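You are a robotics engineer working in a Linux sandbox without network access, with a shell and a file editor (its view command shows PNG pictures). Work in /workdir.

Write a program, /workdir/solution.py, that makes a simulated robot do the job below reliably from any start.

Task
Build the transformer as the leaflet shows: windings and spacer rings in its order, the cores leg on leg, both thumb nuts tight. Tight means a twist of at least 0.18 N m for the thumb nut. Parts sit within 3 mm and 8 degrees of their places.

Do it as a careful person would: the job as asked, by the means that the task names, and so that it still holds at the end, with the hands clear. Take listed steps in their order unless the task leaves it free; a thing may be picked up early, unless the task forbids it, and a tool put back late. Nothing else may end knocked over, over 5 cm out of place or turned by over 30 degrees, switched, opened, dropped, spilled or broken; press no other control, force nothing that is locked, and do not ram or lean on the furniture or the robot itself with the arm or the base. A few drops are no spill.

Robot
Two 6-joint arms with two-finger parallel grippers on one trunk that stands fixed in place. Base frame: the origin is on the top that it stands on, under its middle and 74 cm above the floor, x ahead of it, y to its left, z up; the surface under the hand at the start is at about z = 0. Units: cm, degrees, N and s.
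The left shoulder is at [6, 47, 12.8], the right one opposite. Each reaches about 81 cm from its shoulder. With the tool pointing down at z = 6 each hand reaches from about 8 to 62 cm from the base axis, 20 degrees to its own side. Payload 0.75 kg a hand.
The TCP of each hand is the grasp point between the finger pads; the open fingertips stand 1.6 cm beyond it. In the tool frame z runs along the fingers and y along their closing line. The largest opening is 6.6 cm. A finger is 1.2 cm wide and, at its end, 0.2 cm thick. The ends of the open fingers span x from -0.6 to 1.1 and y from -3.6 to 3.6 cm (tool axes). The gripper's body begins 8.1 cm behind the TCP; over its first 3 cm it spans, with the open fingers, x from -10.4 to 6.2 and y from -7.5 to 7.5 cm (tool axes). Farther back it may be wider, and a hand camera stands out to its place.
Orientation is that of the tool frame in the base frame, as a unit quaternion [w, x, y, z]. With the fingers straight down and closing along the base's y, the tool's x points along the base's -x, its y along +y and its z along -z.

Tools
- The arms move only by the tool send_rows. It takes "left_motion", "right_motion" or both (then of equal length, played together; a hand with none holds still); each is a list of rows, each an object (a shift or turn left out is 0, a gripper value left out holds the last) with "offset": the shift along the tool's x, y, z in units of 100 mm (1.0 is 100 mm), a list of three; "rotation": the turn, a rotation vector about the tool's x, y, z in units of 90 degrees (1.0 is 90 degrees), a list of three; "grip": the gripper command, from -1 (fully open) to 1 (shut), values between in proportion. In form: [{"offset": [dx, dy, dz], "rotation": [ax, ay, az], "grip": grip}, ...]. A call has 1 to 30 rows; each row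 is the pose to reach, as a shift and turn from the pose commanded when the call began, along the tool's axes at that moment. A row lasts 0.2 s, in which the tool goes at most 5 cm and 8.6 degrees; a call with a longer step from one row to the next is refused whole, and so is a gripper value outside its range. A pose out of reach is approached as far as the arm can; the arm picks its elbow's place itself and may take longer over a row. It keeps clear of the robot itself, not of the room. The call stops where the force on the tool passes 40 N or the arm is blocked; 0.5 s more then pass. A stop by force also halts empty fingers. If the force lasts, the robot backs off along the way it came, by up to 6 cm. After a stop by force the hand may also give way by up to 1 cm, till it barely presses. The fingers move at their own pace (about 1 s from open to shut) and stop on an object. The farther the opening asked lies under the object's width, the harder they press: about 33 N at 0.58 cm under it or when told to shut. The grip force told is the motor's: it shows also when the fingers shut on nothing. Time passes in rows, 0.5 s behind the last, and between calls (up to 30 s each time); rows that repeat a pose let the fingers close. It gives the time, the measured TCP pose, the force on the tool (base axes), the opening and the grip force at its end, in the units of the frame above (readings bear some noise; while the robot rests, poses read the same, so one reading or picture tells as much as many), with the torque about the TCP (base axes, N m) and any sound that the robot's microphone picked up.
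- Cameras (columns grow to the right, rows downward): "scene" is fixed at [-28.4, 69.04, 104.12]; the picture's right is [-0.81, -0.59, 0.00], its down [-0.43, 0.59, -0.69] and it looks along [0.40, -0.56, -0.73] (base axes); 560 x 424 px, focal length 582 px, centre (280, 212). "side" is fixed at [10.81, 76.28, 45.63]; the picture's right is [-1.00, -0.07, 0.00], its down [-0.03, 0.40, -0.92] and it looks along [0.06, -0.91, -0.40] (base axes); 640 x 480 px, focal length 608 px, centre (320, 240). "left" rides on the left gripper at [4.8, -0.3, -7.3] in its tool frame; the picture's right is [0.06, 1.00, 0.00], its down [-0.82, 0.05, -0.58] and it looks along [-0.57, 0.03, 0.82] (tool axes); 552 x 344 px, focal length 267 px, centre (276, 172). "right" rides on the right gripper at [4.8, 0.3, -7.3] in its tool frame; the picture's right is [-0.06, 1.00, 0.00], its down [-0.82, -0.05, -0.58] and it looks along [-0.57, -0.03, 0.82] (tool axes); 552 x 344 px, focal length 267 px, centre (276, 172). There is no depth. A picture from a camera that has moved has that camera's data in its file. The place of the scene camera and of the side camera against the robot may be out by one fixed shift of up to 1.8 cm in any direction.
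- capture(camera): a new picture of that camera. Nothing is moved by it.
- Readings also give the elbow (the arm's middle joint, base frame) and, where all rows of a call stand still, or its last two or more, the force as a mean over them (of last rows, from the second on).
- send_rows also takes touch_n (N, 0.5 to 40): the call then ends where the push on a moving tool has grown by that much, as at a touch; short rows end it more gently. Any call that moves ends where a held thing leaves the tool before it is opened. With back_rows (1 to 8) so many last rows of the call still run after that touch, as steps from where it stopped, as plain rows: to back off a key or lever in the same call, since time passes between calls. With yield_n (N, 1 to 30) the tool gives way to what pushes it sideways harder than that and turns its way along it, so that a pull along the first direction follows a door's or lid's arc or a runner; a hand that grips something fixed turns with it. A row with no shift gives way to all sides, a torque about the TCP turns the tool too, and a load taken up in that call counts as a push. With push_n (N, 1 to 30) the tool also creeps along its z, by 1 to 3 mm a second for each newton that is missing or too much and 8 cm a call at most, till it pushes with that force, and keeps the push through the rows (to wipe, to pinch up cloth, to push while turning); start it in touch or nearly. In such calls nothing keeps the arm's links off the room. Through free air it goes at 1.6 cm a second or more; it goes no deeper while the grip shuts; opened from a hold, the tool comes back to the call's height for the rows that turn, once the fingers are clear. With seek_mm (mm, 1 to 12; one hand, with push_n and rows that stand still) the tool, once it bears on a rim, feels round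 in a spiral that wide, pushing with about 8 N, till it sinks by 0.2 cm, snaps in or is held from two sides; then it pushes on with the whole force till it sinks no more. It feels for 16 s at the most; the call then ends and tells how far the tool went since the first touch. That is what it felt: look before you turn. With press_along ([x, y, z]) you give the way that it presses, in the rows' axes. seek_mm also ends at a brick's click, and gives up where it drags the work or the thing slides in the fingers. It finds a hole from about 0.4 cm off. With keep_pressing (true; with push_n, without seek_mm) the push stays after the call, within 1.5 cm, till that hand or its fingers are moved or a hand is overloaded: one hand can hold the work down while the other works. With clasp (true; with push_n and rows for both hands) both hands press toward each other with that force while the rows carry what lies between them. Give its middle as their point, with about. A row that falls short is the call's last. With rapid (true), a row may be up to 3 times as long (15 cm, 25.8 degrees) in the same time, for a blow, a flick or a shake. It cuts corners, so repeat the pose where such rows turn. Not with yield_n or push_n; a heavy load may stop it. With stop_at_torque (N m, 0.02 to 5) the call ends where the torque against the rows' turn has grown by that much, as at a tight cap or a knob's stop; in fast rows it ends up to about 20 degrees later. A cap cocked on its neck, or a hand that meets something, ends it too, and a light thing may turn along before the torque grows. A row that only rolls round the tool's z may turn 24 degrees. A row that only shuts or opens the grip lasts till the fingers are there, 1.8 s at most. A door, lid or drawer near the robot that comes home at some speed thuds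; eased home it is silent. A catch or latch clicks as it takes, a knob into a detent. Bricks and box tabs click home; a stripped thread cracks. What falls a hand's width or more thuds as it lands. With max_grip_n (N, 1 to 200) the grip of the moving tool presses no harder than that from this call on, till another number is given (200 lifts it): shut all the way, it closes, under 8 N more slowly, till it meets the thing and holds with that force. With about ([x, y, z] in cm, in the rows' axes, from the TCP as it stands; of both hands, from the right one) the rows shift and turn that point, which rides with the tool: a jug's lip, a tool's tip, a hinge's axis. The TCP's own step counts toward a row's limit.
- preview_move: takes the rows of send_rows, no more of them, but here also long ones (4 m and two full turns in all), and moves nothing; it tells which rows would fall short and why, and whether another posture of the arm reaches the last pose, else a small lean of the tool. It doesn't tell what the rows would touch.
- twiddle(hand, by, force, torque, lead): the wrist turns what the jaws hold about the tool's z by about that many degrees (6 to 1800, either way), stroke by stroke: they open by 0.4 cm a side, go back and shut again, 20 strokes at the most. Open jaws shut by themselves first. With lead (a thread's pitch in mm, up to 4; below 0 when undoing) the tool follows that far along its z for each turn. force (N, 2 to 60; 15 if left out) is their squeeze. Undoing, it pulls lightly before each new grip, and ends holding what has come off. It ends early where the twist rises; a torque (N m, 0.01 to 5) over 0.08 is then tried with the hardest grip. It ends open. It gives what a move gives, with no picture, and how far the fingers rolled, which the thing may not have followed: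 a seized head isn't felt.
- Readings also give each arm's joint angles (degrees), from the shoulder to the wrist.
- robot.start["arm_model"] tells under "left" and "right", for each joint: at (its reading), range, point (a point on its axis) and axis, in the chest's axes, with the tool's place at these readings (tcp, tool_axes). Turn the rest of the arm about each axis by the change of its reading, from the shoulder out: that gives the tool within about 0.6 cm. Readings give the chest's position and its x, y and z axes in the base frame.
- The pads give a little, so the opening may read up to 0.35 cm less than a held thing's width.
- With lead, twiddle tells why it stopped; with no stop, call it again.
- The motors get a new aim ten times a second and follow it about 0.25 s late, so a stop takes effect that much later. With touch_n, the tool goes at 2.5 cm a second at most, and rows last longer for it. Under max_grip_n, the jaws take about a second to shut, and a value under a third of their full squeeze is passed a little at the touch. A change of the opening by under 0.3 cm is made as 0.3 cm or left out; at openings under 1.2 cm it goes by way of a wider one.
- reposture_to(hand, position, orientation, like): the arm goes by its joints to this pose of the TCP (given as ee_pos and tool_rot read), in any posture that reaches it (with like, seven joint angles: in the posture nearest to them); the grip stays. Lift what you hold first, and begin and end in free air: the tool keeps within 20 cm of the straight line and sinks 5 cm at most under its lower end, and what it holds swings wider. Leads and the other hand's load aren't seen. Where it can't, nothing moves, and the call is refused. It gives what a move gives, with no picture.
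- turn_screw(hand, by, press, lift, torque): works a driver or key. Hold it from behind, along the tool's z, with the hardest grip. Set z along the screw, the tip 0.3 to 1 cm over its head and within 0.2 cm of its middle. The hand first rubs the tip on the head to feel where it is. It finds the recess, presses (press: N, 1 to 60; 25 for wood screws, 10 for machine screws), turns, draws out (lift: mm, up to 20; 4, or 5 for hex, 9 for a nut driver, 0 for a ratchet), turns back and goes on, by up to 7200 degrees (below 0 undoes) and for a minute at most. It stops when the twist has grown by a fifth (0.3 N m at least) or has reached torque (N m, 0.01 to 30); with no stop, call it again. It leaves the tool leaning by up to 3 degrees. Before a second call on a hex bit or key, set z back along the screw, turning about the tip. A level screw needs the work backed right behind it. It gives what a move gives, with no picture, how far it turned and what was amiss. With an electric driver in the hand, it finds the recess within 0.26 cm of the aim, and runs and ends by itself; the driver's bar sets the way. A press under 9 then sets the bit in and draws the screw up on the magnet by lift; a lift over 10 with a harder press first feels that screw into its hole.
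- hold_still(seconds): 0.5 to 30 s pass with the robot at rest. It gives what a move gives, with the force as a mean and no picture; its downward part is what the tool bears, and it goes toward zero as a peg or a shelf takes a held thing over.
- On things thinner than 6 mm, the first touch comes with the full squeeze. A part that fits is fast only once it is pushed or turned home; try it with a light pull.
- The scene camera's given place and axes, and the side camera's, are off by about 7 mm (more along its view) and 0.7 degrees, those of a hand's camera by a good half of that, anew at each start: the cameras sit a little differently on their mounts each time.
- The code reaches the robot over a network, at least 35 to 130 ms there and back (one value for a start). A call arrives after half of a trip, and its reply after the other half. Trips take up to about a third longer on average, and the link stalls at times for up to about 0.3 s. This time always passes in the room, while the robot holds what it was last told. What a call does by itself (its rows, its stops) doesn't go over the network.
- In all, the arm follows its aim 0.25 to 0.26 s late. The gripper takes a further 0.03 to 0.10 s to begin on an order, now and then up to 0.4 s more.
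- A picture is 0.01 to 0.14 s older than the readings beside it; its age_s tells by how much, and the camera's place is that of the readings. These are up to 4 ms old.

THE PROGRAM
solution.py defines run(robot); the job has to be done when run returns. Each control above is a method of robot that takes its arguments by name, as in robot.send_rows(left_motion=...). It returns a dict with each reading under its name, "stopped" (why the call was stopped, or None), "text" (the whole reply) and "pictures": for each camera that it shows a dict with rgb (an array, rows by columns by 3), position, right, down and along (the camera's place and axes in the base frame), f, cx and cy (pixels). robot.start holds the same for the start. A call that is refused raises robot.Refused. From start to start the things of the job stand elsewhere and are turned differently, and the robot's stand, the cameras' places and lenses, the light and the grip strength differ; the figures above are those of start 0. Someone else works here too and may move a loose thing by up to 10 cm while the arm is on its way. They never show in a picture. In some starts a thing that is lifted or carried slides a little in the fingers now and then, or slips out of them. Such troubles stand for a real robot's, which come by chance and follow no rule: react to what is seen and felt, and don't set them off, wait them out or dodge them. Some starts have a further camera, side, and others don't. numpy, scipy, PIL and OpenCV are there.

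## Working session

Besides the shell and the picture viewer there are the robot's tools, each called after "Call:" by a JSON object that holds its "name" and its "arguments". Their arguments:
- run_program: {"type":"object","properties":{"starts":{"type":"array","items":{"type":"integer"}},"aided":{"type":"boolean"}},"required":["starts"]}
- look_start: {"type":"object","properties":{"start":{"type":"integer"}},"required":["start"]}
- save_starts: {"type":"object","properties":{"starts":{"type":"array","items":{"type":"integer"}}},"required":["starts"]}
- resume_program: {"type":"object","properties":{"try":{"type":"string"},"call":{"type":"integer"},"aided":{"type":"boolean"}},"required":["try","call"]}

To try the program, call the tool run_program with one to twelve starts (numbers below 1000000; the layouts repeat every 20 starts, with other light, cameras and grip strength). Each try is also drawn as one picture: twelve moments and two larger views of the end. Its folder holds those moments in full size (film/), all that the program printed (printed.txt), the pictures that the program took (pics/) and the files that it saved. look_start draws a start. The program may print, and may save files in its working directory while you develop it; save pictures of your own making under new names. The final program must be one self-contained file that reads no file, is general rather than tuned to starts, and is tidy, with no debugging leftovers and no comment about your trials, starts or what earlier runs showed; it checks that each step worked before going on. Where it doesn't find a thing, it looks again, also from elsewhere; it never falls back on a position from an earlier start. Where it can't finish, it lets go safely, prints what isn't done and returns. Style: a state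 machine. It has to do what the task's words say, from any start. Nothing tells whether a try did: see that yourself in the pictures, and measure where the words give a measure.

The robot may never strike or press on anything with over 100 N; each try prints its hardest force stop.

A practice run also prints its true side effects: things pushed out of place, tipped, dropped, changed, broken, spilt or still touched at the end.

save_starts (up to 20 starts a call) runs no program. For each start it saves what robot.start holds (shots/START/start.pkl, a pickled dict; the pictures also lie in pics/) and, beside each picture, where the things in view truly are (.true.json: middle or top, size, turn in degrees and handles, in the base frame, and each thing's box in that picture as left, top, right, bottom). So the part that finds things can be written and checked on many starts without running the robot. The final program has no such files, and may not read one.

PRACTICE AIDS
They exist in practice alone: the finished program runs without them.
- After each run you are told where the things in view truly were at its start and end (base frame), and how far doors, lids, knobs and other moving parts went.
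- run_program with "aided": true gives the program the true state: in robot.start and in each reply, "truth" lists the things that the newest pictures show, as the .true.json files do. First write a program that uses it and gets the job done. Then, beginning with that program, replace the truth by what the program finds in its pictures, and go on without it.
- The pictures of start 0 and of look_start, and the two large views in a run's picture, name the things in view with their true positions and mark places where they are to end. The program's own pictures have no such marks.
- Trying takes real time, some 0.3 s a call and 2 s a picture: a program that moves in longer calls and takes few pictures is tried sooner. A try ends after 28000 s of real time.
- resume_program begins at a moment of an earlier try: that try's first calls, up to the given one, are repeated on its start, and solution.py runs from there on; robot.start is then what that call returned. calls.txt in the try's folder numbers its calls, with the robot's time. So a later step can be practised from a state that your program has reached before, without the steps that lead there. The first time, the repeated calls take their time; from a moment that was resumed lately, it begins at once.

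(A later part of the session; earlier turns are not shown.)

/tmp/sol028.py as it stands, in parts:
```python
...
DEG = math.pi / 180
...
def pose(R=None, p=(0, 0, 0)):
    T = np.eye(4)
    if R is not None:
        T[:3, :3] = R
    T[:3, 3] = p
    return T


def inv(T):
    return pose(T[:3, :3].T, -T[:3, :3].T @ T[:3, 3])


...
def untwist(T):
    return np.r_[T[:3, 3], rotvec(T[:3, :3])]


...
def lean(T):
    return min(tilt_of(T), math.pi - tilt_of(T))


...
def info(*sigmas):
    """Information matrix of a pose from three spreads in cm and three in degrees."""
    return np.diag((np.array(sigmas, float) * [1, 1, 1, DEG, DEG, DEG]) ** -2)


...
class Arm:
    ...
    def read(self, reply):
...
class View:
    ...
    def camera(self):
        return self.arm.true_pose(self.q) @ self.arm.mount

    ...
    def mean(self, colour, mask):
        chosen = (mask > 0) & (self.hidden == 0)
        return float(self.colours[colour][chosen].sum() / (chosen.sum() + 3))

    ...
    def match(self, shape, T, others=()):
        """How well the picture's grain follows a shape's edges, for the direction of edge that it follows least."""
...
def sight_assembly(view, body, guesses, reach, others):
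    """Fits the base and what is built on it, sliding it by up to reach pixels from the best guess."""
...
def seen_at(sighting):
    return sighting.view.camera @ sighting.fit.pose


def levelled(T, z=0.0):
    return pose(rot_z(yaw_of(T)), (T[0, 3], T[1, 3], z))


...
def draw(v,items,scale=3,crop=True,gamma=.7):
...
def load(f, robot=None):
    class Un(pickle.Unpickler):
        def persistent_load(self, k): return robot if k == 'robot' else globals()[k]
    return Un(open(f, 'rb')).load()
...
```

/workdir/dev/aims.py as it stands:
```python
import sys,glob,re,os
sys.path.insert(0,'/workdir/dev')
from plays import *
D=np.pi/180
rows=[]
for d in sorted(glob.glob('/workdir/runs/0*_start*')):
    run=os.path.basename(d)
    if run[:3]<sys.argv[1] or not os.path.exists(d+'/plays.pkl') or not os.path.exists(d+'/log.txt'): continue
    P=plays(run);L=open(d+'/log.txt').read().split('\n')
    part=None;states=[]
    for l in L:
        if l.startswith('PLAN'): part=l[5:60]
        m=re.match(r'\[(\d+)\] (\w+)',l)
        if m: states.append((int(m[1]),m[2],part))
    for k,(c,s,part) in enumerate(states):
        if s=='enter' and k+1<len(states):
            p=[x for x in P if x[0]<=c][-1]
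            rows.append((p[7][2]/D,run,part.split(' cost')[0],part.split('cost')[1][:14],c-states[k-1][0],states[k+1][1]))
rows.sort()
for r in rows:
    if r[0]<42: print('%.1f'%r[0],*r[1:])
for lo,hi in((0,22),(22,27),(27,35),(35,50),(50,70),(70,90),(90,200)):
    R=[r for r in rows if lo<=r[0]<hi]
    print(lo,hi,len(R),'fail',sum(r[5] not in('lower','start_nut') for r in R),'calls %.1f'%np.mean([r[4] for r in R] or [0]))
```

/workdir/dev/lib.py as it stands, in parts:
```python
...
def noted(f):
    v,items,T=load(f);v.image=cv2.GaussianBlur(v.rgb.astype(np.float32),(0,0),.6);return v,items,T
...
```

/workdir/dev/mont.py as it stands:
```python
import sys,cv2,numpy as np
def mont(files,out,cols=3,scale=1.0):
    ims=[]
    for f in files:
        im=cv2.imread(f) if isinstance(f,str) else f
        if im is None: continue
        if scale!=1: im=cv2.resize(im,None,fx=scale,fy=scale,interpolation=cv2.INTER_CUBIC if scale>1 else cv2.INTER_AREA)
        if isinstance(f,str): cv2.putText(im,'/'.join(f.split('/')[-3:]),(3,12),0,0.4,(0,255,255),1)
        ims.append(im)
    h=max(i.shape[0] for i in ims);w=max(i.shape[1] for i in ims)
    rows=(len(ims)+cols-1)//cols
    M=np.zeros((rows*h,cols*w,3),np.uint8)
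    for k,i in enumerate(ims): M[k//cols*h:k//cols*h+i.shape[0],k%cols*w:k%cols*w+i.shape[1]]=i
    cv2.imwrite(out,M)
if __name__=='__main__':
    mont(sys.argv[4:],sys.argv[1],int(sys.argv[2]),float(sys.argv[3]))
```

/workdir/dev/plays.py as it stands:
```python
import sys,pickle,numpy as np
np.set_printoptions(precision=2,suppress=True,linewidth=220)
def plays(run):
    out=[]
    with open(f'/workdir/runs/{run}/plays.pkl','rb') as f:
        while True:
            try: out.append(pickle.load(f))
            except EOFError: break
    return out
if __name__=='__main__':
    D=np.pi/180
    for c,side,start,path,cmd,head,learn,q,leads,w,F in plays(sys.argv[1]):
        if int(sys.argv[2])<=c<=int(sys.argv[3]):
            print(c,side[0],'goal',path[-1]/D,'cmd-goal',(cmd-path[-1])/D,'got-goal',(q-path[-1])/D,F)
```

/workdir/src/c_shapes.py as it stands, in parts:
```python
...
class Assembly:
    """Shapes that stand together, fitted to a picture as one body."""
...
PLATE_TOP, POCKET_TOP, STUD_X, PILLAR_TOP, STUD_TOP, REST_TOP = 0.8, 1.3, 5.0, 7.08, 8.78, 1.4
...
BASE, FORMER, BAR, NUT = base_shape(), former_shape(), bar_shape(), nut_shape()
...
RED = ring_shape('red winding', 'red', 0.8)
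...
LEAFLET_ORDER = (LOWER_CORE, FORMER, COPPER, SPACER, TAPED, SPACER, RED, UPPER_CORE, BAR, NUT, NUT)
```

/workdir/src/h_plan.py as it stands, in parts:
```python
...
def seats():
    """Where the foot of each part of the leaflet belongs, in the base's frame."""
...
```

```bash
cd /workdir && cat >> dev/aims.py <<'EOF'
import collections
C=collections.defaultdict(list)
for r in rows: C[' '.join(r[2].split()[:2])].append(r[5] not in('lower','start_nut'))
print({k:(len(v),sum(v)) for k,v in C.items()})
EOF
python3 dev/aims.py 030 | tail -8
python3 - <<'EOF'
import glob,re,numpy as np
R=[]
for f in glob.glob('/workdir/runs/03*/log.txt')+glob.glob('/workdir/runs/02[679]*/log.txt'):
    st=None
    for l in open(f):
        m=re.match(r'\[(\d+)\] (\w+)',l)
        if m: st=m[2]
        if l.startswith('   s '):
            a=[float(x) for x in re.findall(r'-?\d+\.?\d*',l)]
            if len(a)==12: R.append((np.abs(a[6:11]).max(),st,f.split('/')[3],l.strip()))
R.sort(reverse=True)
print(len(R))
for r in R[:40]: print(r)
EOF
```

```text
0 22 1 fail 1 calls 12.0
22 27 1 fail 0 calls 7.0
27 35 5 fail 0 calls 6.6
35 50 26 fail 2 calls 7.1
50 70 90 fail 12 calls 6.0
70 90 85 fail 5 calls 6.0
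90 200 30 fail 0 calls 6.4
{'upper core': (23, 3), 'lower core': (21, 1), 'copper winding': (21, 1), 'taped winding': (20, 0), 'spacer ring': (43, 3), 'thumb nut': (38, 0), 'coil former': (20, 0), 'clamp bar': (32, 12), 'red winding': (20, 0)}
3761
(np.float64(90.65), 'aim', '032_start88', 's [ 0.71 -1.74 -0.   -3.31  6.79 -0.49] [ -2.8    0.   -90.65  10.27  44.44   9.18]')
(np.float64(50.35), 'aim', '032_start88', 's [  6.74 -15.44   0.     3.56   9.59  -1.39] [  0.     0.   -50.35   4.46  23.81   3.02]')
(np.float64(5.6), 'aim', '031_start80', 's [ 0.1   0.29 -0.   -2.52 -0.64 -0.07] [ 0.7   0.   -5.6  -1.68  4.53  0.89]')
(np.float64(5.09), 'aim', '032_start88', 's [ 0.67 -0.95  0.   -2.47 -1.52  1.2 ] [ 0.    0.   -5.09 -0.17  0.    1.02]')
(np.float64(4.02), 'aim', '032_start88', 's [ 0.55 -0.73 -0.   -2.1  -1.3   0.73] [ 0.    0.   -4.02 -0.2   0.    0.54]')
(np.float64(3.19), 'regrip', '032_start94', 's [-0.08 -0.05 -0.23  1.45 -0.84  0.02] [ 0.   -1.54  3.05  0.11 -3.19  0.  ]')
(np.float64(3.16), 'regrip', '026_start58', 's [-0.05 -0.18 -0.33  0.95 -0.8   0.  ] [ 0.   -1.46  3.16  0.   -2.9   0.16]')
(np.float64(3.15), 'aim', '032_start88', 's [ 0.34 -0.54 -0.   -1.66 -1.07  0.74] [ 0.    0.   -3.15  0.    0.    0.58]')
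(np.float64(2.93), 'regrip', '032_start89', 's [-0.07 -0.28 -0.14  0.74 -0.52 -0.  ] [ 0.   -1.52  2.93 -0.18 -2.31  0.  ]')
(np.float64(2.73), 'regrip', '031_start80', 's [-0.01 -0.14 -0.26  0.9  -0.84 -0.01] [ 0.   -1.3   2.73 -0.17 -2.64  0.  ]')
(np.float64(2.69), 'regrip', '032_start90', 's [-0.09  0.13 -0.18  1.58 -0.95  0.01] [ 0.19 -1.02  1.88  0.   -2.69  0.25]')
(np.float64(2.55), 'aim', '032_start88', 's [-0.28  0.47 -0.    0.59  0.21 -0.68] [ 0.   -0.    2.55  0.    0.   -0.86]')
(np.float64(2.48), 'aim', '032_start96', 's [-0.01  0.1   0.    0.09 -2.09  0.14] [ 1.08 -0.    0.   -2.48  0.    1.97]')
(np.float64(2.41), 'regrip', '026_start58', 's [-0.39  0.17 -1.27  0.31  0.47  0.21] [ 0.    0.    2.41  1.08 -2.    0.15]')
(np.float64(2.11), 'slide_base', '026_start53', 's [ 0.07 -0.07 -0.86 -0.2   0.12 -0.22] [ 0.    0.    1.73 -0.37 -2.11  0.55]')
(np.float64(2.09), 'regrip', '032_start89', 's [-0.09  0.21  0.07 -1.45 -0.31 -0.08] [ 0.   -1.45  2.09  0.   -2.07 -0.31]')
(np.float64(2.09), 'pick', '027_start64', 's [-0.04  0.01 -0.86  0.22  0.1  -0.01] [ 0.    0.    1.68  0.   -2.09  0.  ]')
(np.float64(1.95), 'pick', '032_start88', 's [ 0.3   0.   -0.42 -0.2  -0.24  0.45] [ 0.    0.    1.04 -0.62 -1.95  0.76]')
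(np.float64(1.92), 'pick', '032_start92', 's [ 0.05  0.04 -0.66  0.    0.09 -0.02] [ 0.    0.    1.38 -0.33 -1.92  0.34]')
(np.float64(1.88), 'regrip', '030_start91', 's [ 0.07 -0.05 -0.14 -2.05 -0.28  0.  ] [-0.21 -1.48  1.3   0.   -1.88  0.  ]')
(np.float64(1.84), 'aim', '026_start58', 's [-0.04  0.13 -0.   -0.16  1.04  0.1 ] [-0.63 -0.    0.    1.84  0.   -1.38]')
(np.float64(1.79), 'pick', '032_start95', 's [ 0.05 -0.05 -0.56 -0.25  0.04 -0.15] [ 0.    0.    1.18  0.   -1.79  0.  ]')
(np.float64(1.77), 'regrip', '030_start66', 's [-0.08  0.09 -1.49  0.43  0.6  -0.56] [ 0.    1.77  0.    0.    0.   -0.38]')
(np.float64(1.77), 'regrip', '026_start58', 's [ 0.02 -0.   -0.8   0.47 -0.44  0.01] [ 0.    0.    1.53  0.   -1.77  0.  ]')
(np.float64(1.75), 'aim', '027_start76', 's [ 0.03 -0.03  0.    0.34 -2.34 -0.12] [ 0.71 -0.    0.   -1.75  0.    1.25]')
(np.float64(1.74), 'slide_base', '032_start93', 's [ 0.04  0.05 -0.72 -0.06 -0.15 -0.14] [ 0.    0.    1.38  0.   -1.74  0.14]')
(np.float64(1.71), 'regrip', '030_start66', 's [-0.1   0.05 -1.45  0.27  0.59 -0.96] [ 0.    1.71  0.    0.14  0.   -0.78]')
(np.float64(1.67), 'pick', '027_start64', 's [ 0.02  0.06 -0.69  0.06 -0.11  0.01] [ 0.    0.    1.35  0.   -1.67  0.  ]')
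(np.float64(1.66), 'regrip', '026_start58', 's [-0.03 -0.3  -0.87 -0.29  0.24 -0.  ] [ 0.    0.    1.66 -0.38 -0.84  0.  ]')
(np.float64(1.66), 'pick', '032_start67', 's [ 0.05  0.13 -0.5   0.09 -0.07  0.13] [ 0.    0.    0.97  0.12 -1.66 -0.16]')
(np.float64(1.63), 'pick', '032_start90', 's [-0.13  0.03 -0.69 -0.43  0.2  -0.04] [ 0.    0.    1.37  0.37 -1.63  0.  ]')
(np.float64(1.62), 'pick', '027_start73', 's [-0.13 -0.   -0.75 -0.05  0.34 -0.07] [ 0.    0.    1.45  0.34 -1.62  0.  ]')
(np.float64(1.61), 'pick', '026_start53', 's [ 0.07  0.05 -0.51  0.08 -0.13 -0.12] [ 0.    0.    1.02  0.   -1.61  0.  ]')
(np.float64(1.61), 'aim', '032_start88', 's [ 0.07 -0.04 -0.   -0.83  0.64 -0.05] [-0.59  0.    0.    1.61  0.   -1.07]')
(np.float64(1.59), 'pick', '027_start76', 's [-0.06  0.04 -0.66  0.15 -0.11  0.03] [ 0.    0.    1.31  0.19 -1.59  0.  ]')
(np.float64(1.58), 'aim', '032_start92', 's [ 0.14  0.13 -0.   -0.76 -3.58  0.19] [ 0.47 -0.    0.   -1.58  0.    0.65]')
(np.float64(1.57), 'regrip', '027_start64', 's [ 0.02 -0.08  0.39  0.04 -1.67  0.01] [ 0.76 -0.56  0.   -1.57  0.    1.25]')
(np.float64(1.56), 'aim', '027_start76', 's [ 0.05  0.04  0.   -0.46 -0.97  0.29] [ 0.67  0.    0.   -1.56  0.    0.97]')
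(np.float64(1.55), 'pick', '032_start95', 's [ 0.12  0.05 -0.55  0.14  0.09  0.17] [ 0.    0.    1.12 -0.31 -1.55  0.  ]')
(np.float64(1.55), 'pick', '026_start53', 's [ 0.02  0.09  0.18  0.37 -0.4   0.02] [ 0.52  0.    0.   -1.55  0.25  1.1 ]')
```

```bash
cd /workdir && cat dev/show.py; ls runs/032_start88/n | sed -n 95,135p | tr '\n' ' '; for r in runs/03[02]_*; do b=$(basename $r); echo "== $b"; dev/lg $b '^\[|PLAN|both|TROUBLE| base ' | sed -n '/PLAN clamp/,/PLAN thumb/p' | grep -E 'base|both' | awk '{printf "%s | ", $0} END {print ""}' | sed 's/  */ /g' | cut -c1-420; done
```

```text
# usage: show.py RUNDIR scale cols n1 n2 ...   (notes drawn)
exec(open('/workdir/dev/lib.py').read())
d=glob.glob('/workdir/runs/'+sys.argv[1]+'*')[0];ims=[]
for k in sys.argv[4:]:
    for f in sorted(glob.glob(f'{d}/n/{int(k):03d}_*' if k.isdigit() else f'{d}/n/*{k}*')):
        v,items,_=noted(f);sc=float(sys.argv[2]);im=draw(v,items,sc,False)[:int(260*sc),int(90*sc):int(462*sc)].copy()
        cv2.putText(im,os.path.basename(f)[:-4],(3,14),0,.5,(0,255,255),1);ims.append(im)
mont(ims,'/tmp/a.png',int(sys.argv[3]))
095_held.pkl 096_base.pkl 097_held.pkl 098_base.pkl 099_held.pkl 100_base.pkl 101_held.pkl 102_base.pkl 103_held.pkl 104_base.pkl 105_held.pkl 106_base.pkl 107_held.pkl 108_base.pkl 109_held.pkl 110_base.pkl 111_held.pkl 112_base.pkl 113_held.pkl 114_base.pkl 115_close.pkl 116_held.pkl 117_held.pkl 118_base.pkl 119_held.pkl 120_base.pkl 121_held.pkl 122_base.pkl 123_base.pkl 124_close.pkl 125_held.pkl 126_held.pkl 127_base.pkl 128_base.pkl 129_stud.pkl 130_base.pkl 131_stud.pkl 132_held.pkl 133_base.pkl 134_held.pkl 135_base.pkl == 030_start62
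 base 1.00 83 [-0.21 0. -0.01 0.06 0.17 -0.14] | base 1.00 78 [ 0.01 -0.01 0.01 -0.01 0.17 0.12] | both [-0.11 0.01 0.47] 0.3 | base 1.00 76 [-0.01 0.02 0. 0.07 0.17 -0.11] | both [ 0.06 -0.03 0.2 ] 0.6 | base 1.00 79 [ 0.03 -0. 0. 0.17 0.23 0.01] | both [-0.02 -0.01 0.57] 1.1 | base 0.98 74 [-0.03 -0. -0.02 0.04 0.12 0.06] | both [ 0.18 0. -0.89] 1.2 | base 0.91 187 [ 0.22 -0. 0.03 -0.02 -0.59 -0.16] | 
== 030_start66
 base 0.99 80 [ 0. -0.01 0.04 -0.24 -0.19 -0.13] | base 0.99 76 [ 0.06 -0.01 0.01 -0.2 -0.22 -0.07] | both [ 0.06 -0.05 0.73] 1.1 | base 0.98 90 [-0.04 0. 0.03 -0.23 0.02 0.13] | both [ 0.02 -0.03 -0.69] 2.0 | base 0.94 213 [-0.03 0.01 0.06 0.07 0.15 -0. ] | 
== 030_start80
 base 1.00 78 [-0.09 0.02 -0.05 0.3 0.22 -0.15] | base 1.00 75 [ 0.01 -0.02 -0.04 0.24 0.18 -0.1 ] | both [-0.09 0.03 0.67] 0.5 | base 1.00 74 [ 0.01 0.02 -0.06 0.2 0.04 0.16] | both [-0.07 0.01 0.19] 0.4 | base 1.00 71 [-0.01 0.01 -0.06 0.28 -0.01 -0.11] | both [0.09 0.03 0.25] 0.5 | base 1.00 76 [ 0.03 -0.04 -0.05 0.1 -0.2 0.22] | both [ 0.01 0. -0.64] 0.5 | base 0.95 157 [ 0.01 0. -0.04 0.25 -0.11 -0.12] | 
== 030_start84
 base 0.95 83 [-0.05 -0.06 0.02 -0.42 -0.06 0.28] | base 0.97 85 [ 0.03 -0.02 0.04 -0.56 -0.1 -0.07] | both [-0.07 0.08 0.59] 0.9 | base 0.90 89 [ 0.02 0.02 0.03 -0.43 -0.16 -0.03] | both [ 0.1 -0.06 -0.73] 1.7 | base 0.89 205 [-0.03 -0.01 0.03 0.07 0.21 0.11] | 
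== 030_start85
 base 0.99 72 [-0.03 0.03 0.05 0.9 -0.04 0.17] | base 0.97 75 [ 0.01 -0.02 -0.01 0.6 0.09 0.1 ] | both [ 0.08 -0. 0.34] 0.5 | base 0.95 74 [ 0.12 -0.03 0.01 0.63 -0.26 -0.12] | both [ 0.15 0.04 -0.66] 1.4 | base 0.92 175 [-0.14 0.02 -0. 0.49 0.19 0.13] | 
== 030_start91
 base 1.00 82 [-0.05 0.04 0. -0.28 0.2 -0.13] | base 1.00 89 [ 0.04 -0.05 0.02 -0.45 -0.05 -0.15] | both [-0.16 0.01 0.25] 2.3 | base 1.00 83 [-0.03 0.03 -0.01 -0.33 0.12 0.11] | both [ 0.09 0.02 -0.57] 0.1 | base 0.98 206 [ 0.02 -0.01 -0. -0.33 0.04 -0.01] | 
== 032_start67
 base 1.00 75 [-0.05 0.14 0.07 1.48 0.13 0.12] | base 1.00 79 [ 0.04 0.02 0.06 1.42 0.01 -0.08] | both [-0.16 0.02 0.65] 1.0 | base 0.99 77 [-0.02 -0.01 0.06 1.43 -0.06 -0.03] | both [ 0.02 0.18 -0.76] 2.9 | base 0.84 178 [ 0.02 -0.03 0.04 0.37 -0.15 0.02] | 
== 032_start81
 base 0.96 77 [ 0.04 0.05 -0.06 -0.24 0.41 -0.21] | base 0.98 117 [-0.01 -0.01 -0.04 -0.32 0.38 0.17] | both [-0.05 -0.13 0.57] 0.6 | base 1.00 90 [ 0.01 0.01 0.02 0.08 0.45 -0.09] | both [ 0.04 0.12 -0.89] 0.8 | base 0.99 188 [ 0.06 0. -0.03 0.01 0.33 -0.18] | 
== 032_start83
 base 1.00 70 [-0.06 0.02 0.04 0.6 -0.06 -0.08] | base 1.00 70 [ 0.04 -0.02 0.05 0.55 -0.12 -0.13] | both [-0. -0.02 0.58] 1.0 | base 1.00 65 [-0.03 0.02 0.03 0.65 -0.07 0.02] | both [-0.12 0.06 -0.53] 2.8 | base 0.96 181 [ 0.01 0.01 -0. 0.55 -0.37 0.17] | 
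== 032_start88
 base 0.99 71 [ 0.12 0. 0.11 -1.68 0.03 0.17] | base 0.97 71 [-0.01 -0.01 0.08 -1.85 0.08 -0.16] | both [-0.03 0.06 0.44] 0.6 | base 0.95 70 [ 0.07 0.04 0.11 -1.58 0.02 0.06] | both [-0.06 0. -0.06] 0.7 | base 0.97 71 [-0.05 -0.08 0.12 -1.85 0.05 0.05] | both [-0.05 -0.04 0.59] 0.8 | base 0.94 71 [ 0.03 0.02 0.12 -1.74 0.05 0.03] | both [-0.02 0.03 0.04] 0.6 | base 0.99 71 [ 0. 0.01 0.1 -1.74 0.03 -0.05] | both [-0.0
== 032_start89
 base 1.00 77 [ 0.02 -0.09 -0.1 0.19 0.13 0.26] | base 0.95 76 [ 0.01 0.05 -0.1 0.34 0.17 -0.06] | both [-0.08 -0.12 0.54] 0.5 | base 1.00 71 [ 0.05 -0.04 -0.08 0.17 0.08 0.01] | both [-0.06 0.1 -0.75] 1.0 | base 0.94 170 [ 0.01 -0.01 -0.09 0.45 0.02 0.11] | 
== 032_start90
 base 1.00 67 [-0.1 0.1 0.06 -0.36 -0.02 0.31] | base 1.00 73 [ 0.03 -0. 0. -0.5 -0.08 0.01] | both [-0.08 -0.01 0.59] 0.6 | base 1.00 75 [-0.03 0.01 0.02 -0.44 0.06 -0.08] | both [ 0.05 -0.03 -0.69] 1.0 | base 0.91 175 [ 0.05 -0.02 0.06 -0.04 0.07 -0.04] | 
== 032_start92
 base 1.00 78 [-0.11 0.09 0.1 -0.42 -0.09 -0.32] | base 1.00 74 [-0.05 -0.01 0.11 -0.49 -0.03 -0.14] | both [ 0.01 -0.09 0.4 ] 0.7 | base 0.97 74 [-0. -0.01 0.08 -0.53 0.04 0.06] | both [ 0.01 0.08 -0.49] 0.6 | base 0.85 178 [ 0.2 -0.01 0.1 0.12 -0.38 0.01] | 
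== 032_start93
 base 0.97 80 [ 0.07 -0.06 0.04 -1.28 0.11 -0.01] | base 0.99 76 [-0.04 -0.02 0. -1.11 0.17 0.04] | both [-0.01 -0.1 0.55] 0.7 | base 0.99 76 [-0.02 0.02 0.06 -1.08 0.27 0.02] | both [-0.02 0.16 -0.85] 0.1 | base 0.86 181 [-0.01 0.01 0.05 0.1 -0.31 0.07] | 
== 032_start94
 base 1.00 78 [ 0.12 -0.12 -0.07 0.16 0.08 0.22] | base 1.00 74 [ 0. 0.04 -0.04 0.27 0.17 -0.08] | both [-0.07 -0. 0.67] 0.5 | base 1.00 73 [-0.02 -0.03 -0.05 0.18 0.51 0.04] | both [ 0.07 0. -0.37] 0.8 | base 1.00 75 [ 0.04 -0.01 -0.06 0.22 0.16 -0.06] | both [0.03 0.05 0.43] 0.9 | base 1.00 75 [-0.02 0.01 -0.06 0.23 0.15 0.09] | both [-0.1 -0.08 0.4 ] 0.5 | base 0.98 72 [ 0.03 0.01 -0.06 0.24 0.13 -0.05] | both [ 0
== 032_start95
 base 1.00 79 [-0.04 0.1 0.06 -0.28 -0.03 0.22] | base 1.00 82 [ 0. -0.02 0.09 -0.29 -0.01 0.03] | both [-0.01 -0.03 0.59] 0.9 | base 0.99 78 [ 0. 0.04 0.1 -0.21 -0.11 -0. ] | both [-0.02 -0.06 -0.6 ] 0.8 | base 0.97 187 [ 0.02 -0.03 0.07 -0.27 -0.11 -0.03] | 
== 032_start96
 base 1.00 67 [ 0.02 -0. 0.06 -0.05 -0.13 -0.19] | base 1.00 73 [-0.01 0.01 0.08 0.04 -0.25 -0.06] | both [-0.09 -0.03 0.58] 0.2 | base 1.00 77 [ 0.02 0.03 0.1 0.08 -0.3 0.08] | both [ 0.03 -0.03 -0.72] 1.1 | base 0.93 181 [ 0.03 -0.04 0.06 -0.32 0.16 -0.08] | 
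== 032_start98
 base 1.00 74 [-0.16 0.19 0.01 -0.06 0.26 0.22] | base 1.00 70 [-0.01 -0.02 -0.02 -0.03 0.23 0.01] | both [0.05 0.02 0.52] 0.9 | base 0.96 78 [-0.02 0.01 -0.02 0.01 0.27 0.09] | both [ 0.01 -0.06 -0.61] 0.7 | base 0.96 210 [ 0. -0.01 -0.01 0.1 0.41 0.08] | 
```

```bash
cd /workdir && export OMP_NUM_THREADS=1 && cat > dev/show2.py <<'EOF'
# usage: show2.py scale cols RUN:n ...  (whole picture)
exec(open('/workdir/dev/lib.py').read())
ims=[]
for a in sys.argv[3:]:
    r,k=a.split(':');d=glob.glob('/workdir/runs/'+r+'*')[0]
    for f in sorted(glob.glob(f'{d}/n/{int(k):03d}_*')):
        v,items,_=noted(f);sc=float(sys.argv[1]);im=draw(v,items,sc,False)[:,int(130*sc):int(430*sc)].copy()
        cv2.putText(im,a+os.path.basename(f)[3:-4],(3,14),0,.5,(0,255,255),1);ims.append(im)
mont(ims,'/tmp/a.png',int(sys.argv[2]))
EOF
python3 dev/show2.py 3.6 1 032_start88:100
```

```text
(no output)
```

View /tmp/a.png

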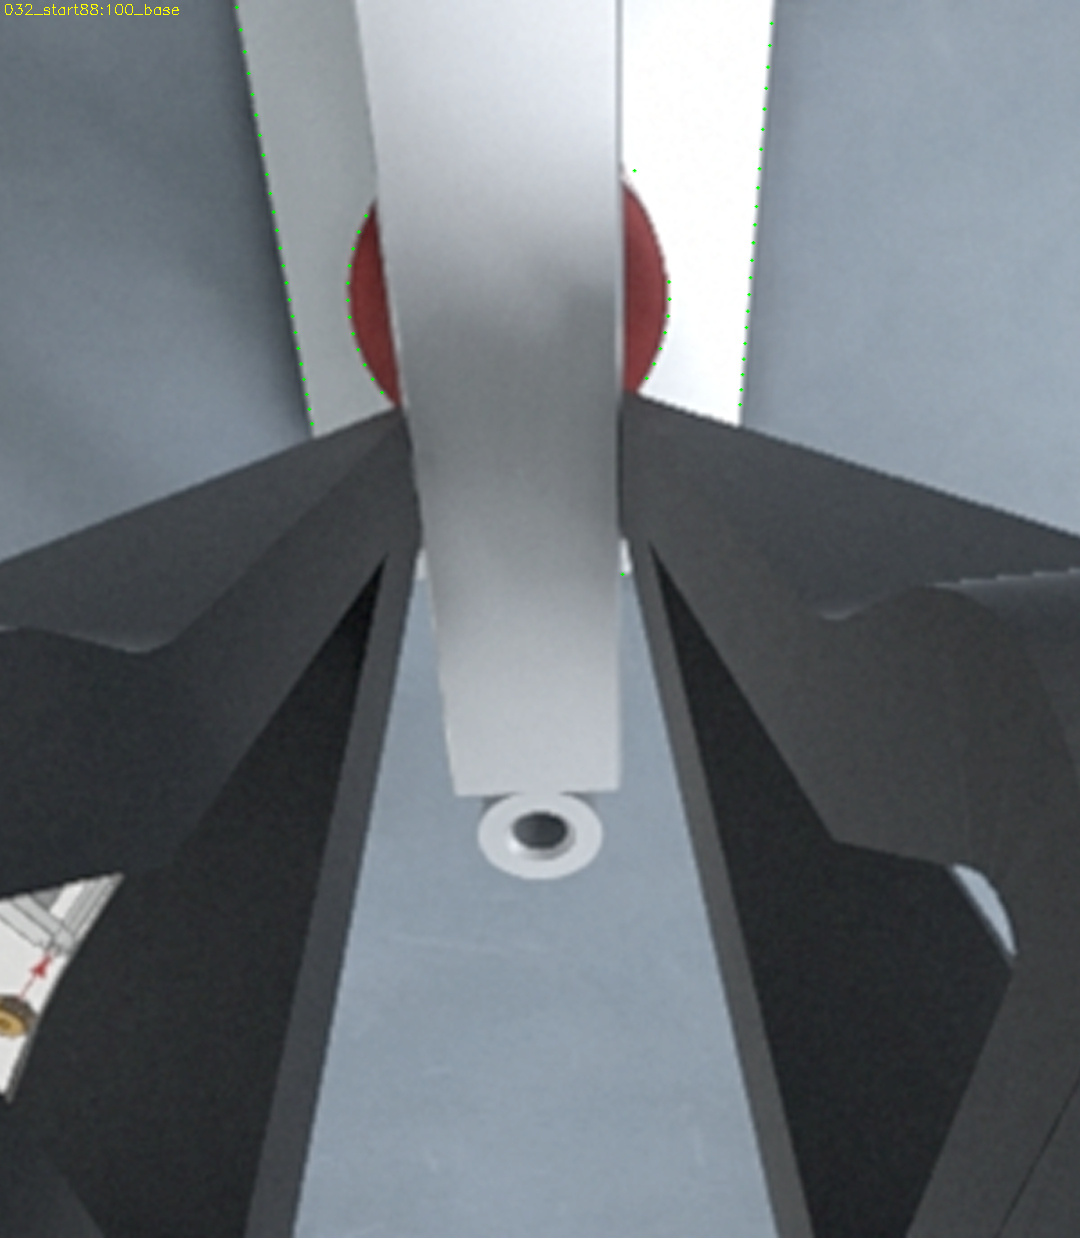

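```bash
cd /workdir && export OMP_NUM_THREADS=1 && cat > /tmp/t1.py <<'EOF'
exec(open('/workdir/dev/lib.py').read())
for d in sorted(glob.glob('/workdir/runs/03[02]_start*')):
    fs=sorted(glob.glob(d+'/n/*_base.pkl'));out=[]
    for f in fs:
        v,items,_=load(f)
        body,T,others=items[0]
        if len(body.members) in (8,9,10) and not others and body.members[-1][0] in (RED,UPPER_CORE,BAR):
            v.image=cv2.GaussianBlur(v.rgb.astype(np.float32),(0,0),.6)
            M=body.members
            for k in (7,):
                part,at=M[k]
                oth=[(o,T@a) for j,(o,a) in enumerate(M) if j!=k]
                fit=v.fit(part,T@at,info(0.1,0.1,0.01,0.1,0.1,2),oth,reaches=(3.5,2.5,2))
                out.append('%s: booked %s fit %s sup %.2f tilt %s'%(M[-1][0].name[:5],at[:2,3],(inv(T)@fit.pose)[:2,3],fit.support,(untwist(inv(levelled(v.camera@T))@v.camera@T)[3:5]/DEG).round(1)))
    print(d[-11:],' | '.join(out))
EOF
python3 /tmp/t1.py
```

```text
030_start62 red w: booked [-0.01 -0.07] fit [ 0.02 -0.06] sup 0.67 tilt [-0.3 -0. ] | upper: booked [ 0.02 -0.06] fit [-0.11 -0.06] sup 0.97 tilt [ 0.1 -0.4] | clamp: booked [ 0.02 -0.06] fit [-0.07 -0.07] sup 0.95 tilt [-0.  -0.6] | clamp: booked [ 0.02 -0.06] fit [-0.04 -0.15] sup 0.80 tilt [-0. -0.] | clamp: booked [ 0.02 -0.06] fit [-0.13 -0.28] sup 0.87 tilt [ 0.  -0.4] | clamp: booked [ 0.02 -0.06] fit [-0.1  -0.09] sup 0.89 tilt [-0.1 -0.6]
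030_start66 red w: booked [ 0.01 -0.04] fit [ 0.02 -0.07] sup 0.77 tilt [ 0.2 -0.4] | upper: booked [ 0.02 -0.07] fit [ 0.02 -0.08] sup 0.97 tilt [-0.2  0.1] | clamp: booked [ 0.02 -0.07] fit [ 0.02 -0.05] sup 0.97 tilt [0.1 0.1]
030_start80 red w: booked [0.01 0.03] fit [-0.07  0.08] sup 0.69 tilt [-0.6  0.3] | upper: booked [-0.07  0.08] fit [-0.1   0.07] sup 0.97 tilt [ 0.  -0.2] | clamp: booked [-0.07  0.08] fit [-0.09  0.08] sup 0.99 tilt [ 0.2 -0.1]
030_start84 red w: booked [0.03 0.03] fit [ 0.07 -0.02] sup 0.76 tilt [ 0.4 -0.4] | upper: booked [ 0.07 -0.02] fit [-0.    0.03] sup 0.96 tilt [ 0.3 -0.1] | clamp: booked [ 0.07 -0.02] fit [0.   0.03] sup 0.99 tilt [0.1 0.2]
030_start85 red w: booked [-0.  0.] fit [ 0.05 -0.02] sup 0.83 tilt [-0.  -0.2] | upper: booked [ 0.05 -0.02] fit [ 0.   -0.04] sup 0.98 tilt [0.6 0.6] | clamp: booked [ 0.05 -0.02] fit [ 0.08 -0.04] sup 0.96 tilt [0.5 0.2]
030_start91 red w: booked [ 0.05 -0.04] fit [ 0.06 -0.03] sup 0.86 tilt [-0.5  0.4] | upper: booked [ 0.06 -0.03] fit [ 0.08 -0.04] sup 1.00 tilt [-0.5 -0.3] | clamp: booked [ 0.06 -0.03] fit [ 0.04 -0.02] sup 1.00 tilt [-0.3  0. ]
032_start67 red w: booked [-0.01 -0.  ] fit [-0.01  0.  ] sup 0.81 tilt [-0.1 -0.4] | upper: booked [-0.01  0.  ] fit [-0.08 -0.06] sup 0.94 tilt [ 0.6 -0.2] | clamp: booked [-0.01  0.  ] fit [ 0.01 -0.13] sup 1.00 tilt [ 0.4 -0.2]
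032_start81 red w: booked [-0.04 -0.07] fit [-0.04  0.04] sup 0.77 tilt [0. 0.] | upper: booked [-0.04  0.04] fit [-0.03  0.03] sup 0.96 tilt [-0.3 -0.2] | clamp: booked [-0.04  0.04] fit [-0.06  0.04] sup 0.99 tilt [0.  0.3]
032_start83 red w: booked [0.01 0.01] fit [ 0.03 -0.02] sup 0.86 tilt [ 0.2 -0.7] | upper: booked [ 0.03 -0.02] fit [ 0.02 -0.03] sup 1.00 tilt [ 0.5 -0.4] | clamp: booked [ 0.03 -0.02] fit [ 0.02 -0.03] sup 0.97 tilt [ 0.6 -0.4]
032_start88 red w: booked [-0.02 -0.  ] fit [-0.04 -0.06] sup 0.83 tilt [ 0.1 -0.1] | upper: booked [-0.04 -0.06] fit [-0.02  0.05] sup 1.00 tilt [-0.8  0.6] | clamp: booked [-0.04 -0.06] fit [-0.01  0.08] sup 0.95 tilt [-0.4  0.4]
032_start89 red w: booked [-0.   -0.02] fit [-0.   -0.03] sup 0.82 tilt [ 0.2 -0.2] | upper: booked [-0.   -0.03] fit [-0.08  0.  ] sup 1.00 tilt [ 0.5 -0.5] | clamp: booked [-0.   -0.03] fit [-0.07 -0.01] sup 0.92 tilt [0.4 0. ]
032_start90 red w: booked [0.01 0.  ] fit [ 0.01 -0.02] sup 0.87 tilt [ 0.5 -0.6] | upper: booked [ 0.01 -0.02] fit [-0.02  0.01] sup 1.00 tilt [-0.3  0.2] | clamp: booked [ 0.01 -0.02] fit [-0.03  0.02] sup 1.00 tilt [-0.   0.1]
032_start92 red w: booked [-0.01 -0.05] fit [ 0.03 -0.08] sup 0.88 tilt [ 0.  -0.4] | upper: booked [ 0.03 -0.08] fit [-0.03 -0.03] sup 1.00 tilt [ 0.5 -0.2] | clamp: booked [ 0.03 -0.08] fit [-0.07 -0.01] sup 0.97 tilt [ 0.1 -0.4]
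032_start93 red w: booked [-0.03 -0.05] fit [-0.06 -0.04] sup 0.82 tilt [-0.3  0.7] | upper: booked [-0.06 -0.04] fit [-0.03  0.01] sup 1.00 tilt [-0.9  0.2] | clamp: booked [-0.06 -0.04] fit [0.05 0.09] sup 0.97 tilt [ 0.1 -0.3]
032_start94 red w: booked [-0.01  0.  ] fit [-0.02  0.02] sup 0.79 tilt [-0.4 -0.2] | upper: booked [-0.02  0.02] fit [-0.05 -0.02] sup 0.95 tilt [0.  0.7] | clamp: booked [-0.02  0.02] fit [ 0.04 -0.03] sup 0.97 tilt [-0.4  0.2]
032_start95 red w: booked [-0.03 -0.04] fit [-0.03 -0.04] sup 0.78 tilt [ 0.1 -0.2] | upper: booked [-0.03 -0.04] fit [-0.14 -0.  ] sup 0.97 tilt [-0.2 -0. ] | clamp: booked [-0.03 -0.04] fit [-0.04 -0.04] sup 1.00 tilt [-0.3 -0.1]
032_start96 red w: booked [0.09 0.02] fit [ 0.12 -0.02] sup 0.88 tilt [ 0.  -0.2] | upper: booked [ 0.12 -0.02] fit [ 0.1  -0.01] sup 1.00 tilt [0.1 0. ] | clamp: booked [ 0.12 -0.02] fit [ 0.06 -0.06] sup 0.99 tilt [-0.3  0.2]
032_start98 red w: booked [-0.01 -0.01] fit [-0.07  0.  ] sup 0.82 tilt [-0.4  0.2] | upper: booked [-0.07  0.  ] fit [-0.04  0.  ] sup 0.90 tilt [0.6 0.1] | clamp: booked [-0.07  0.  ] fit [-0.05  0.03] sup 0.96 tilt [0.1 0.4]
```

```bash
cd /workdir && export OMP_NUM_THREADS=1 && cat > /tmp/t2.py <<'EOF'
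exec(open('/workdir/dev/lib.py').read())
RES=[]
for d in sorted(glob.glob('/workdir/runs/03[012]_start*')):
    fs=sorted(glob.glob(d+'/n/*_base.pkl'));out=[];red=None;last=None
    for f in fs:
        v,items,_=load(f)
        body,T,others=items[0];M=list(body.members)
        if len(M)!=9: 
            if len(M)>9: break
            continue
        v.image=cv2.GaussianBlur(v.rgb.astype(np.float32),(0,0),.6)
        if not others:
            red=[]
            for alone in (0,1):
                B=T
                if alone:
                    fb=v.fit(BASE,T,info(0.5,0.5,0.3,0.4,0.4,3),[(o,T@a) for o,a in M[1:]],(3,2.5,2));B=fb.pose
                part,at=M[7]
                oth=[(o,B@a) for j,(o,a) in enumerate(M) if j!=7]
                fit=v.fit(part,B@at,info(0.1,0.1,0.01,0.1,0.1,2),oth,reaches=(3.5,2.5,2))
                red.append(levelled(inv(B)@fit.pose,at[2,3]))
            head='%.2f %.0f'%(fb.support,fb.amount)+str((untwist(inv(levelled(v.camera@B))@v.camera@B)[3:5]/DEG).round(1))
        else: last=(v,M,T,others)
    if last is None: continue
    v,M,T,others=last;row=[]
    for r in [M[7][1]]+red:
        M2=list(M);M2[7]=(RED,r)
        s=sight_assembly(v,Assembly(M2),[levelled(v.camera@T)],8,others)
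        off=inv(s.fit.pose)@others[0][1]
        out.append('%s tilt %.1f'%(off[:3,3]-(0,0,STUD_TOP),untwist(inv(levelled(seen_at(s)))@seen_at(s))[3]/DEG));row.append(off[:2,3])
    RES.append(row)
    print(d[-11:],head,' | '.join(out))
print(np.sqrt((np.array(RES)**2).mean(0)).round(3).tolist())
EOF
python3 /tmp/t2.py
```

```text
030_start62 0.97 126[-0.1 -0.1] [ 0.38 -0.   -0.69] tilt 0.0 | [ 0.27 -0.   -0.69] tilt 0.0 | [ 0.2  -0.03 -0.69] tilt -0.1
030_start66 0.99 119[-0.2  0.1] [-0.02 -0.02 -0.69] tilt -0.2 | [-0.02 -0.03 -0.69] tilt -0.3 | [-0.02 -0.02 -0.69] tilt -0.3
030_start80 0.98 112[-0.1  0.1] [ 0.2   0.01 -0.45] tilt 0.1 | [ 0.16 -0.   -0.45] tilt 0.0 | [ 0.13 -0.04 -0.46] tilt -0.2
030_start84 0.98 115[ 0.1 -0.1] [-0.13 -0.07 -0.73] tilt -0.4 | [-0.2  -0.01 -0.73] tilt 0.0 | [-0.24 -0.04 -0.73] tilt -0.2
030_start85 0.98 118[0.1 0.1] [-0.15  0.04 -0.64] tilt 0.6 | [-0.2   0.02 -0.65] tilt 0.4 | [-0.08 -0.07 -0.64] tilt -0.2
030_start91 0.99 131[-0.4 -0.2] [ 0.09 -0.02 -0.57] tilt -0.3 | [ 0.11 -0.03 -0.56] tilt -0.4 | [ 0.09 -0.03 -0.57] tilt -0.4
032_start67 0.98 112[-0.3 -0.1] [-0.04  0.19 -0.76] tilt 1.4 | [-0.11  0.1  -0.75] tilt 0.8 | [-0.15 -0.01 -0.75] tilt 0.1
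032_start81 0.94 116[0.  0.1] [-0.05  0.12 -0.89] tilt 0.1 | [-0.05  0.11 -0.89] tilt 0.0 | [-0.07  0.13 -0.88] tilt 0.2
032_start83 0.98 118[ 0.  -0.1] [ 0.09  0.06 -0.53] tilt 0.6 | [ 0.09  0.05 -0.53] tilt 0.6 | [ 0.04 -0.02 -0.53] tilt 0.1
032_start88 0.97 107[-0.3  0.4] [-0.13 -0.12 -0.6 ] tilt -1.5 | [-0.09 -0.01 -0.61] tilt -0.7 | [ 0.03  0.06 -0.6 ] tilt -0.3
032_start89 1.00 110[-0.1 -0.3] [ 0.04  0.11 -0.75] tilt 0.2 | [-0.03  0.15 -0.75] tilt 0.5 | [-0.05  0.05 -0.74] tilt -0.2
032_start90 0.98 121[0.1 0.3] [-0.07 -0.04 -0.69] tilt -0.4 | [-0.09 -0.01 -0.68] tilt -0.2 | [-0.09  0.04 -0.69] tilt 0.1
032_start92 0.99 117[ 0.3 -0.2] [ 0.01 -0.08 -0.49] tilt -0.5 | [-0.06 -0.01 -0.49] tilt -0.1 | [-0.07 -0.03 -0.48] tilt -0.2
032_start93 0.98 109[-0.1  0.2] [ 0.02 -0.16 -0.85] tilt -1.1 | [ 0.02 -0.11 -0.84] tilt -0.7 | [ 0.02  0.01 -0.83] tilt 0.1
032_start94 0.97 124[-0.   0.4] [-0.2   0.12 -0.63] tilt 0.3 | [-0.21  0.06 -0.62] tilt -0.1 | [-0.18  0.06 -0.63] tilt -0.1
032_start95 0.99 108[-0.2 -0. ] [-0.   -0.05 -0.6 ] tilt -0.2 | [-0.09 -0.01 -0.59] tilt 0.1 | [-0.09 -0.   -0.59] tilt 0.1
032_start96 0.97 119[-0.3  0.1] [-0.06 -0.04 -0.71] tilt 0.1 | [-0.07 -0.04 -0.71] tilt 0.1 | [-0.09 -0.08 -0.7 ] tilt -0.2
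032_start98 0.99 129[0.5 0. ] [ 0.03  0.07 -0.61] tilt 0.0 | [ 0.06  0.07 -0.6 ] tilt 0.0 | [ 0.07  0.06 -0.6 ] tilt -0.1
[[0.131, 0.09], [0.129, 0.063], [0.114, 0.053]]
```

```bash
cd /workdir && export OMP_NUM_THREADS=1 && cat > /tmp/t3.py <<'EOF'
exec(open('/workdir/dev/lib.py').read())
RES=collections.defaultdict(list);SUP=collections.defaultdict(list);CH=collections.defaultdict(list)
def seat_of(built):
    seat = seats()[len(built)]
    if 0 < len(built) < 8:
        guide = built[min(1, len(built) - 1)][1]
        seat = pose(built[0][1][:3, :3], (*guide[:2, 3], seat[2, 3]))
    return seat
for d in sorted(glob.glob('/workdir/runs/03[012]_start*')):
    fs=sorted(glob.glob(d+'/n/*_base.pkl'));last=None;B=[[],[]]
    for f in fs:
        v,items,_=load(f)
        body,T,others=items[0];M=list(body.members)
        if len(B[0])>=9: break
        v.image=cv2.GaussianBlur(v.rgb.astype(np.float32),(0,0),.6)
        if others: last=(v,T,others);continue
        if len(M)-1!=len(B[0])+1: continue
        shape=LEAFLET_ORDER[len(B[0])];row=[];sup=[];ch=[]
        for alone in (0,1):
            built=B[alone];seat=seat_of(built)
            lv,lT,lo=last
            s=sight_assembly(lv,Assembly([(BASE,np.eye(4))]+built),[levelled(lv.camera@lT)],8,lo)
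            row.append((inv(s.fit.pose@seat)@lo[0][1])[:2,3]);sup.append(s.fit.support)
            built=built+[(shape,seat)]
            base=sight_assembly(v,Assembly([(BASE,np.eye(4))]+built),[levelled(v.camera@T)],20,[]).fit.pose
            if alone: base=v.fit(BASE,base,info(0.5,0.5,0.3,0.4,0.4,3),[(o,base@a) for o,a in built],(3,2.5,2)).pose
            ks=[len(built)-1]+[1]*(2<len(built)<=7)+[6]*(alone and len(built)==8)
            for k in ks:
                part,at=built[k]
                oth=[(BASE,base)]+[(o,base@a) for j,(o,a) in enumerate(built) if j!=k]
                if k==len(built)-1:
                    fit=v.fit(part,base@at,info(0.1,0.1,0.1,1,1,2),oth,reaches=(4,2.5,2));off=inv(base@at)@fit.pose
                    ch.append((fit.support,off[2,3],lean(off)/DEG))
                fit=v.fit(part,base@at,info(0.1,0.1,0.01,0.1,0.1,2),oth,reaches=(3.5,2.5,2))
                built[k]=(part,levelled(inv(base)@fit.pose,at[2,3]))
            B[alone]=built
        key=(len(built),shape.name);RES[key].append(row);SUP[key].append(sup);CH[key].append(ch)
for k in RES: print(k,len(RES[k]),np.sqrt((np.array(RES[k])**2).mean(0)).round(3).tolist(),np.mean(SUP[k],0).round(3).tolist(),'minsup',np.array(CH[k])[...,0].min(0),'maxz',np.abs(np.array(CH[k])[...,1]).max(0),'lean',np.array(CH[k])[...,2].max(0))
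EOF
time python3 /tmp/t3.py
```

```text
(1, 'lower core') 18 [[0.037, 0.029], [0.037, 0.029]] [0.962, 0.962] minsup [0.85 0.85] maxz [0.04 0.05] lean [1.02 1.01]
(2, 'coil former') 18 [[0.046, 0.056], [0.045, 0.056]] [0.964, 0.963] minsup [0.88 0.89] maxz [0.1  0.09] lean [0.75 0.71]
(3, 'copper winding') 18 [[0.066, 0.059], [0.07, 0.06]] [0.931, 0.933] minsup [0.88 0.88] maxz [0.18 0.19] lean [1.47 1.17]
(4, 'spacer ring') 18 [[0.057, 0.053], [0.051, 0.06]] [0.887, 0.883] minsup [0.81 0.82] maxz [0.17 0.13] lean [0.77 0.77]
(5, 'taped winding') 18 [[0.058, 0.055], [0.053, 0.06]] [0.907, 0.906] minsup [0.76 0.66] maxz [0.17 0.18] lean [1.07 0.96]
(6, 'spacer ring') 18 [[0.052, 0.042], [0.046, 0.049]] [0.876, 0.876] minsup [0.81 0.77] maxz [0.15 0.12] lean [1.26 0.76]
(7, 'red winding') 18 [[0.059, 0.032], [0.048, 0.035]] [0.884, 0.889] minsup [0.77 0.69] maxz [0.1 0.1] lean [1.7  1.64]
(8, 'upper core') 18 [[0.056, 0.057], [0.064, 0.065]] [0.944, 0.937] minsup [0.84 0.86] maxz [0.11 0.13] lean [1.97 1.87]
(9, 'clamp bar') 18 [[0.149, 0.093], [0.143, 0.053]] [0.972, 0.973] minsup [0.94 0.92] maxz [0.18 0.2 ] lean [1.56 1.29]
real	0m56.137s
user	0m55.835s
sys	0m0.260s
```

```bash
cd /workdir && cat runs/03[012]*/log.txt | grep -o 'hover -\?[0-9.]*' | awk '{print $2}' | sort -n | head -20 | tr '\n' ' '
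```

```text
-0.53 -0.23 0.11 0.19 0.23 0.24 0.25 0.26 0.29 0.31 0.31 0.31 0.31 0.32 0.33 0.33 0.34 0.34 0.35 0.35 
```

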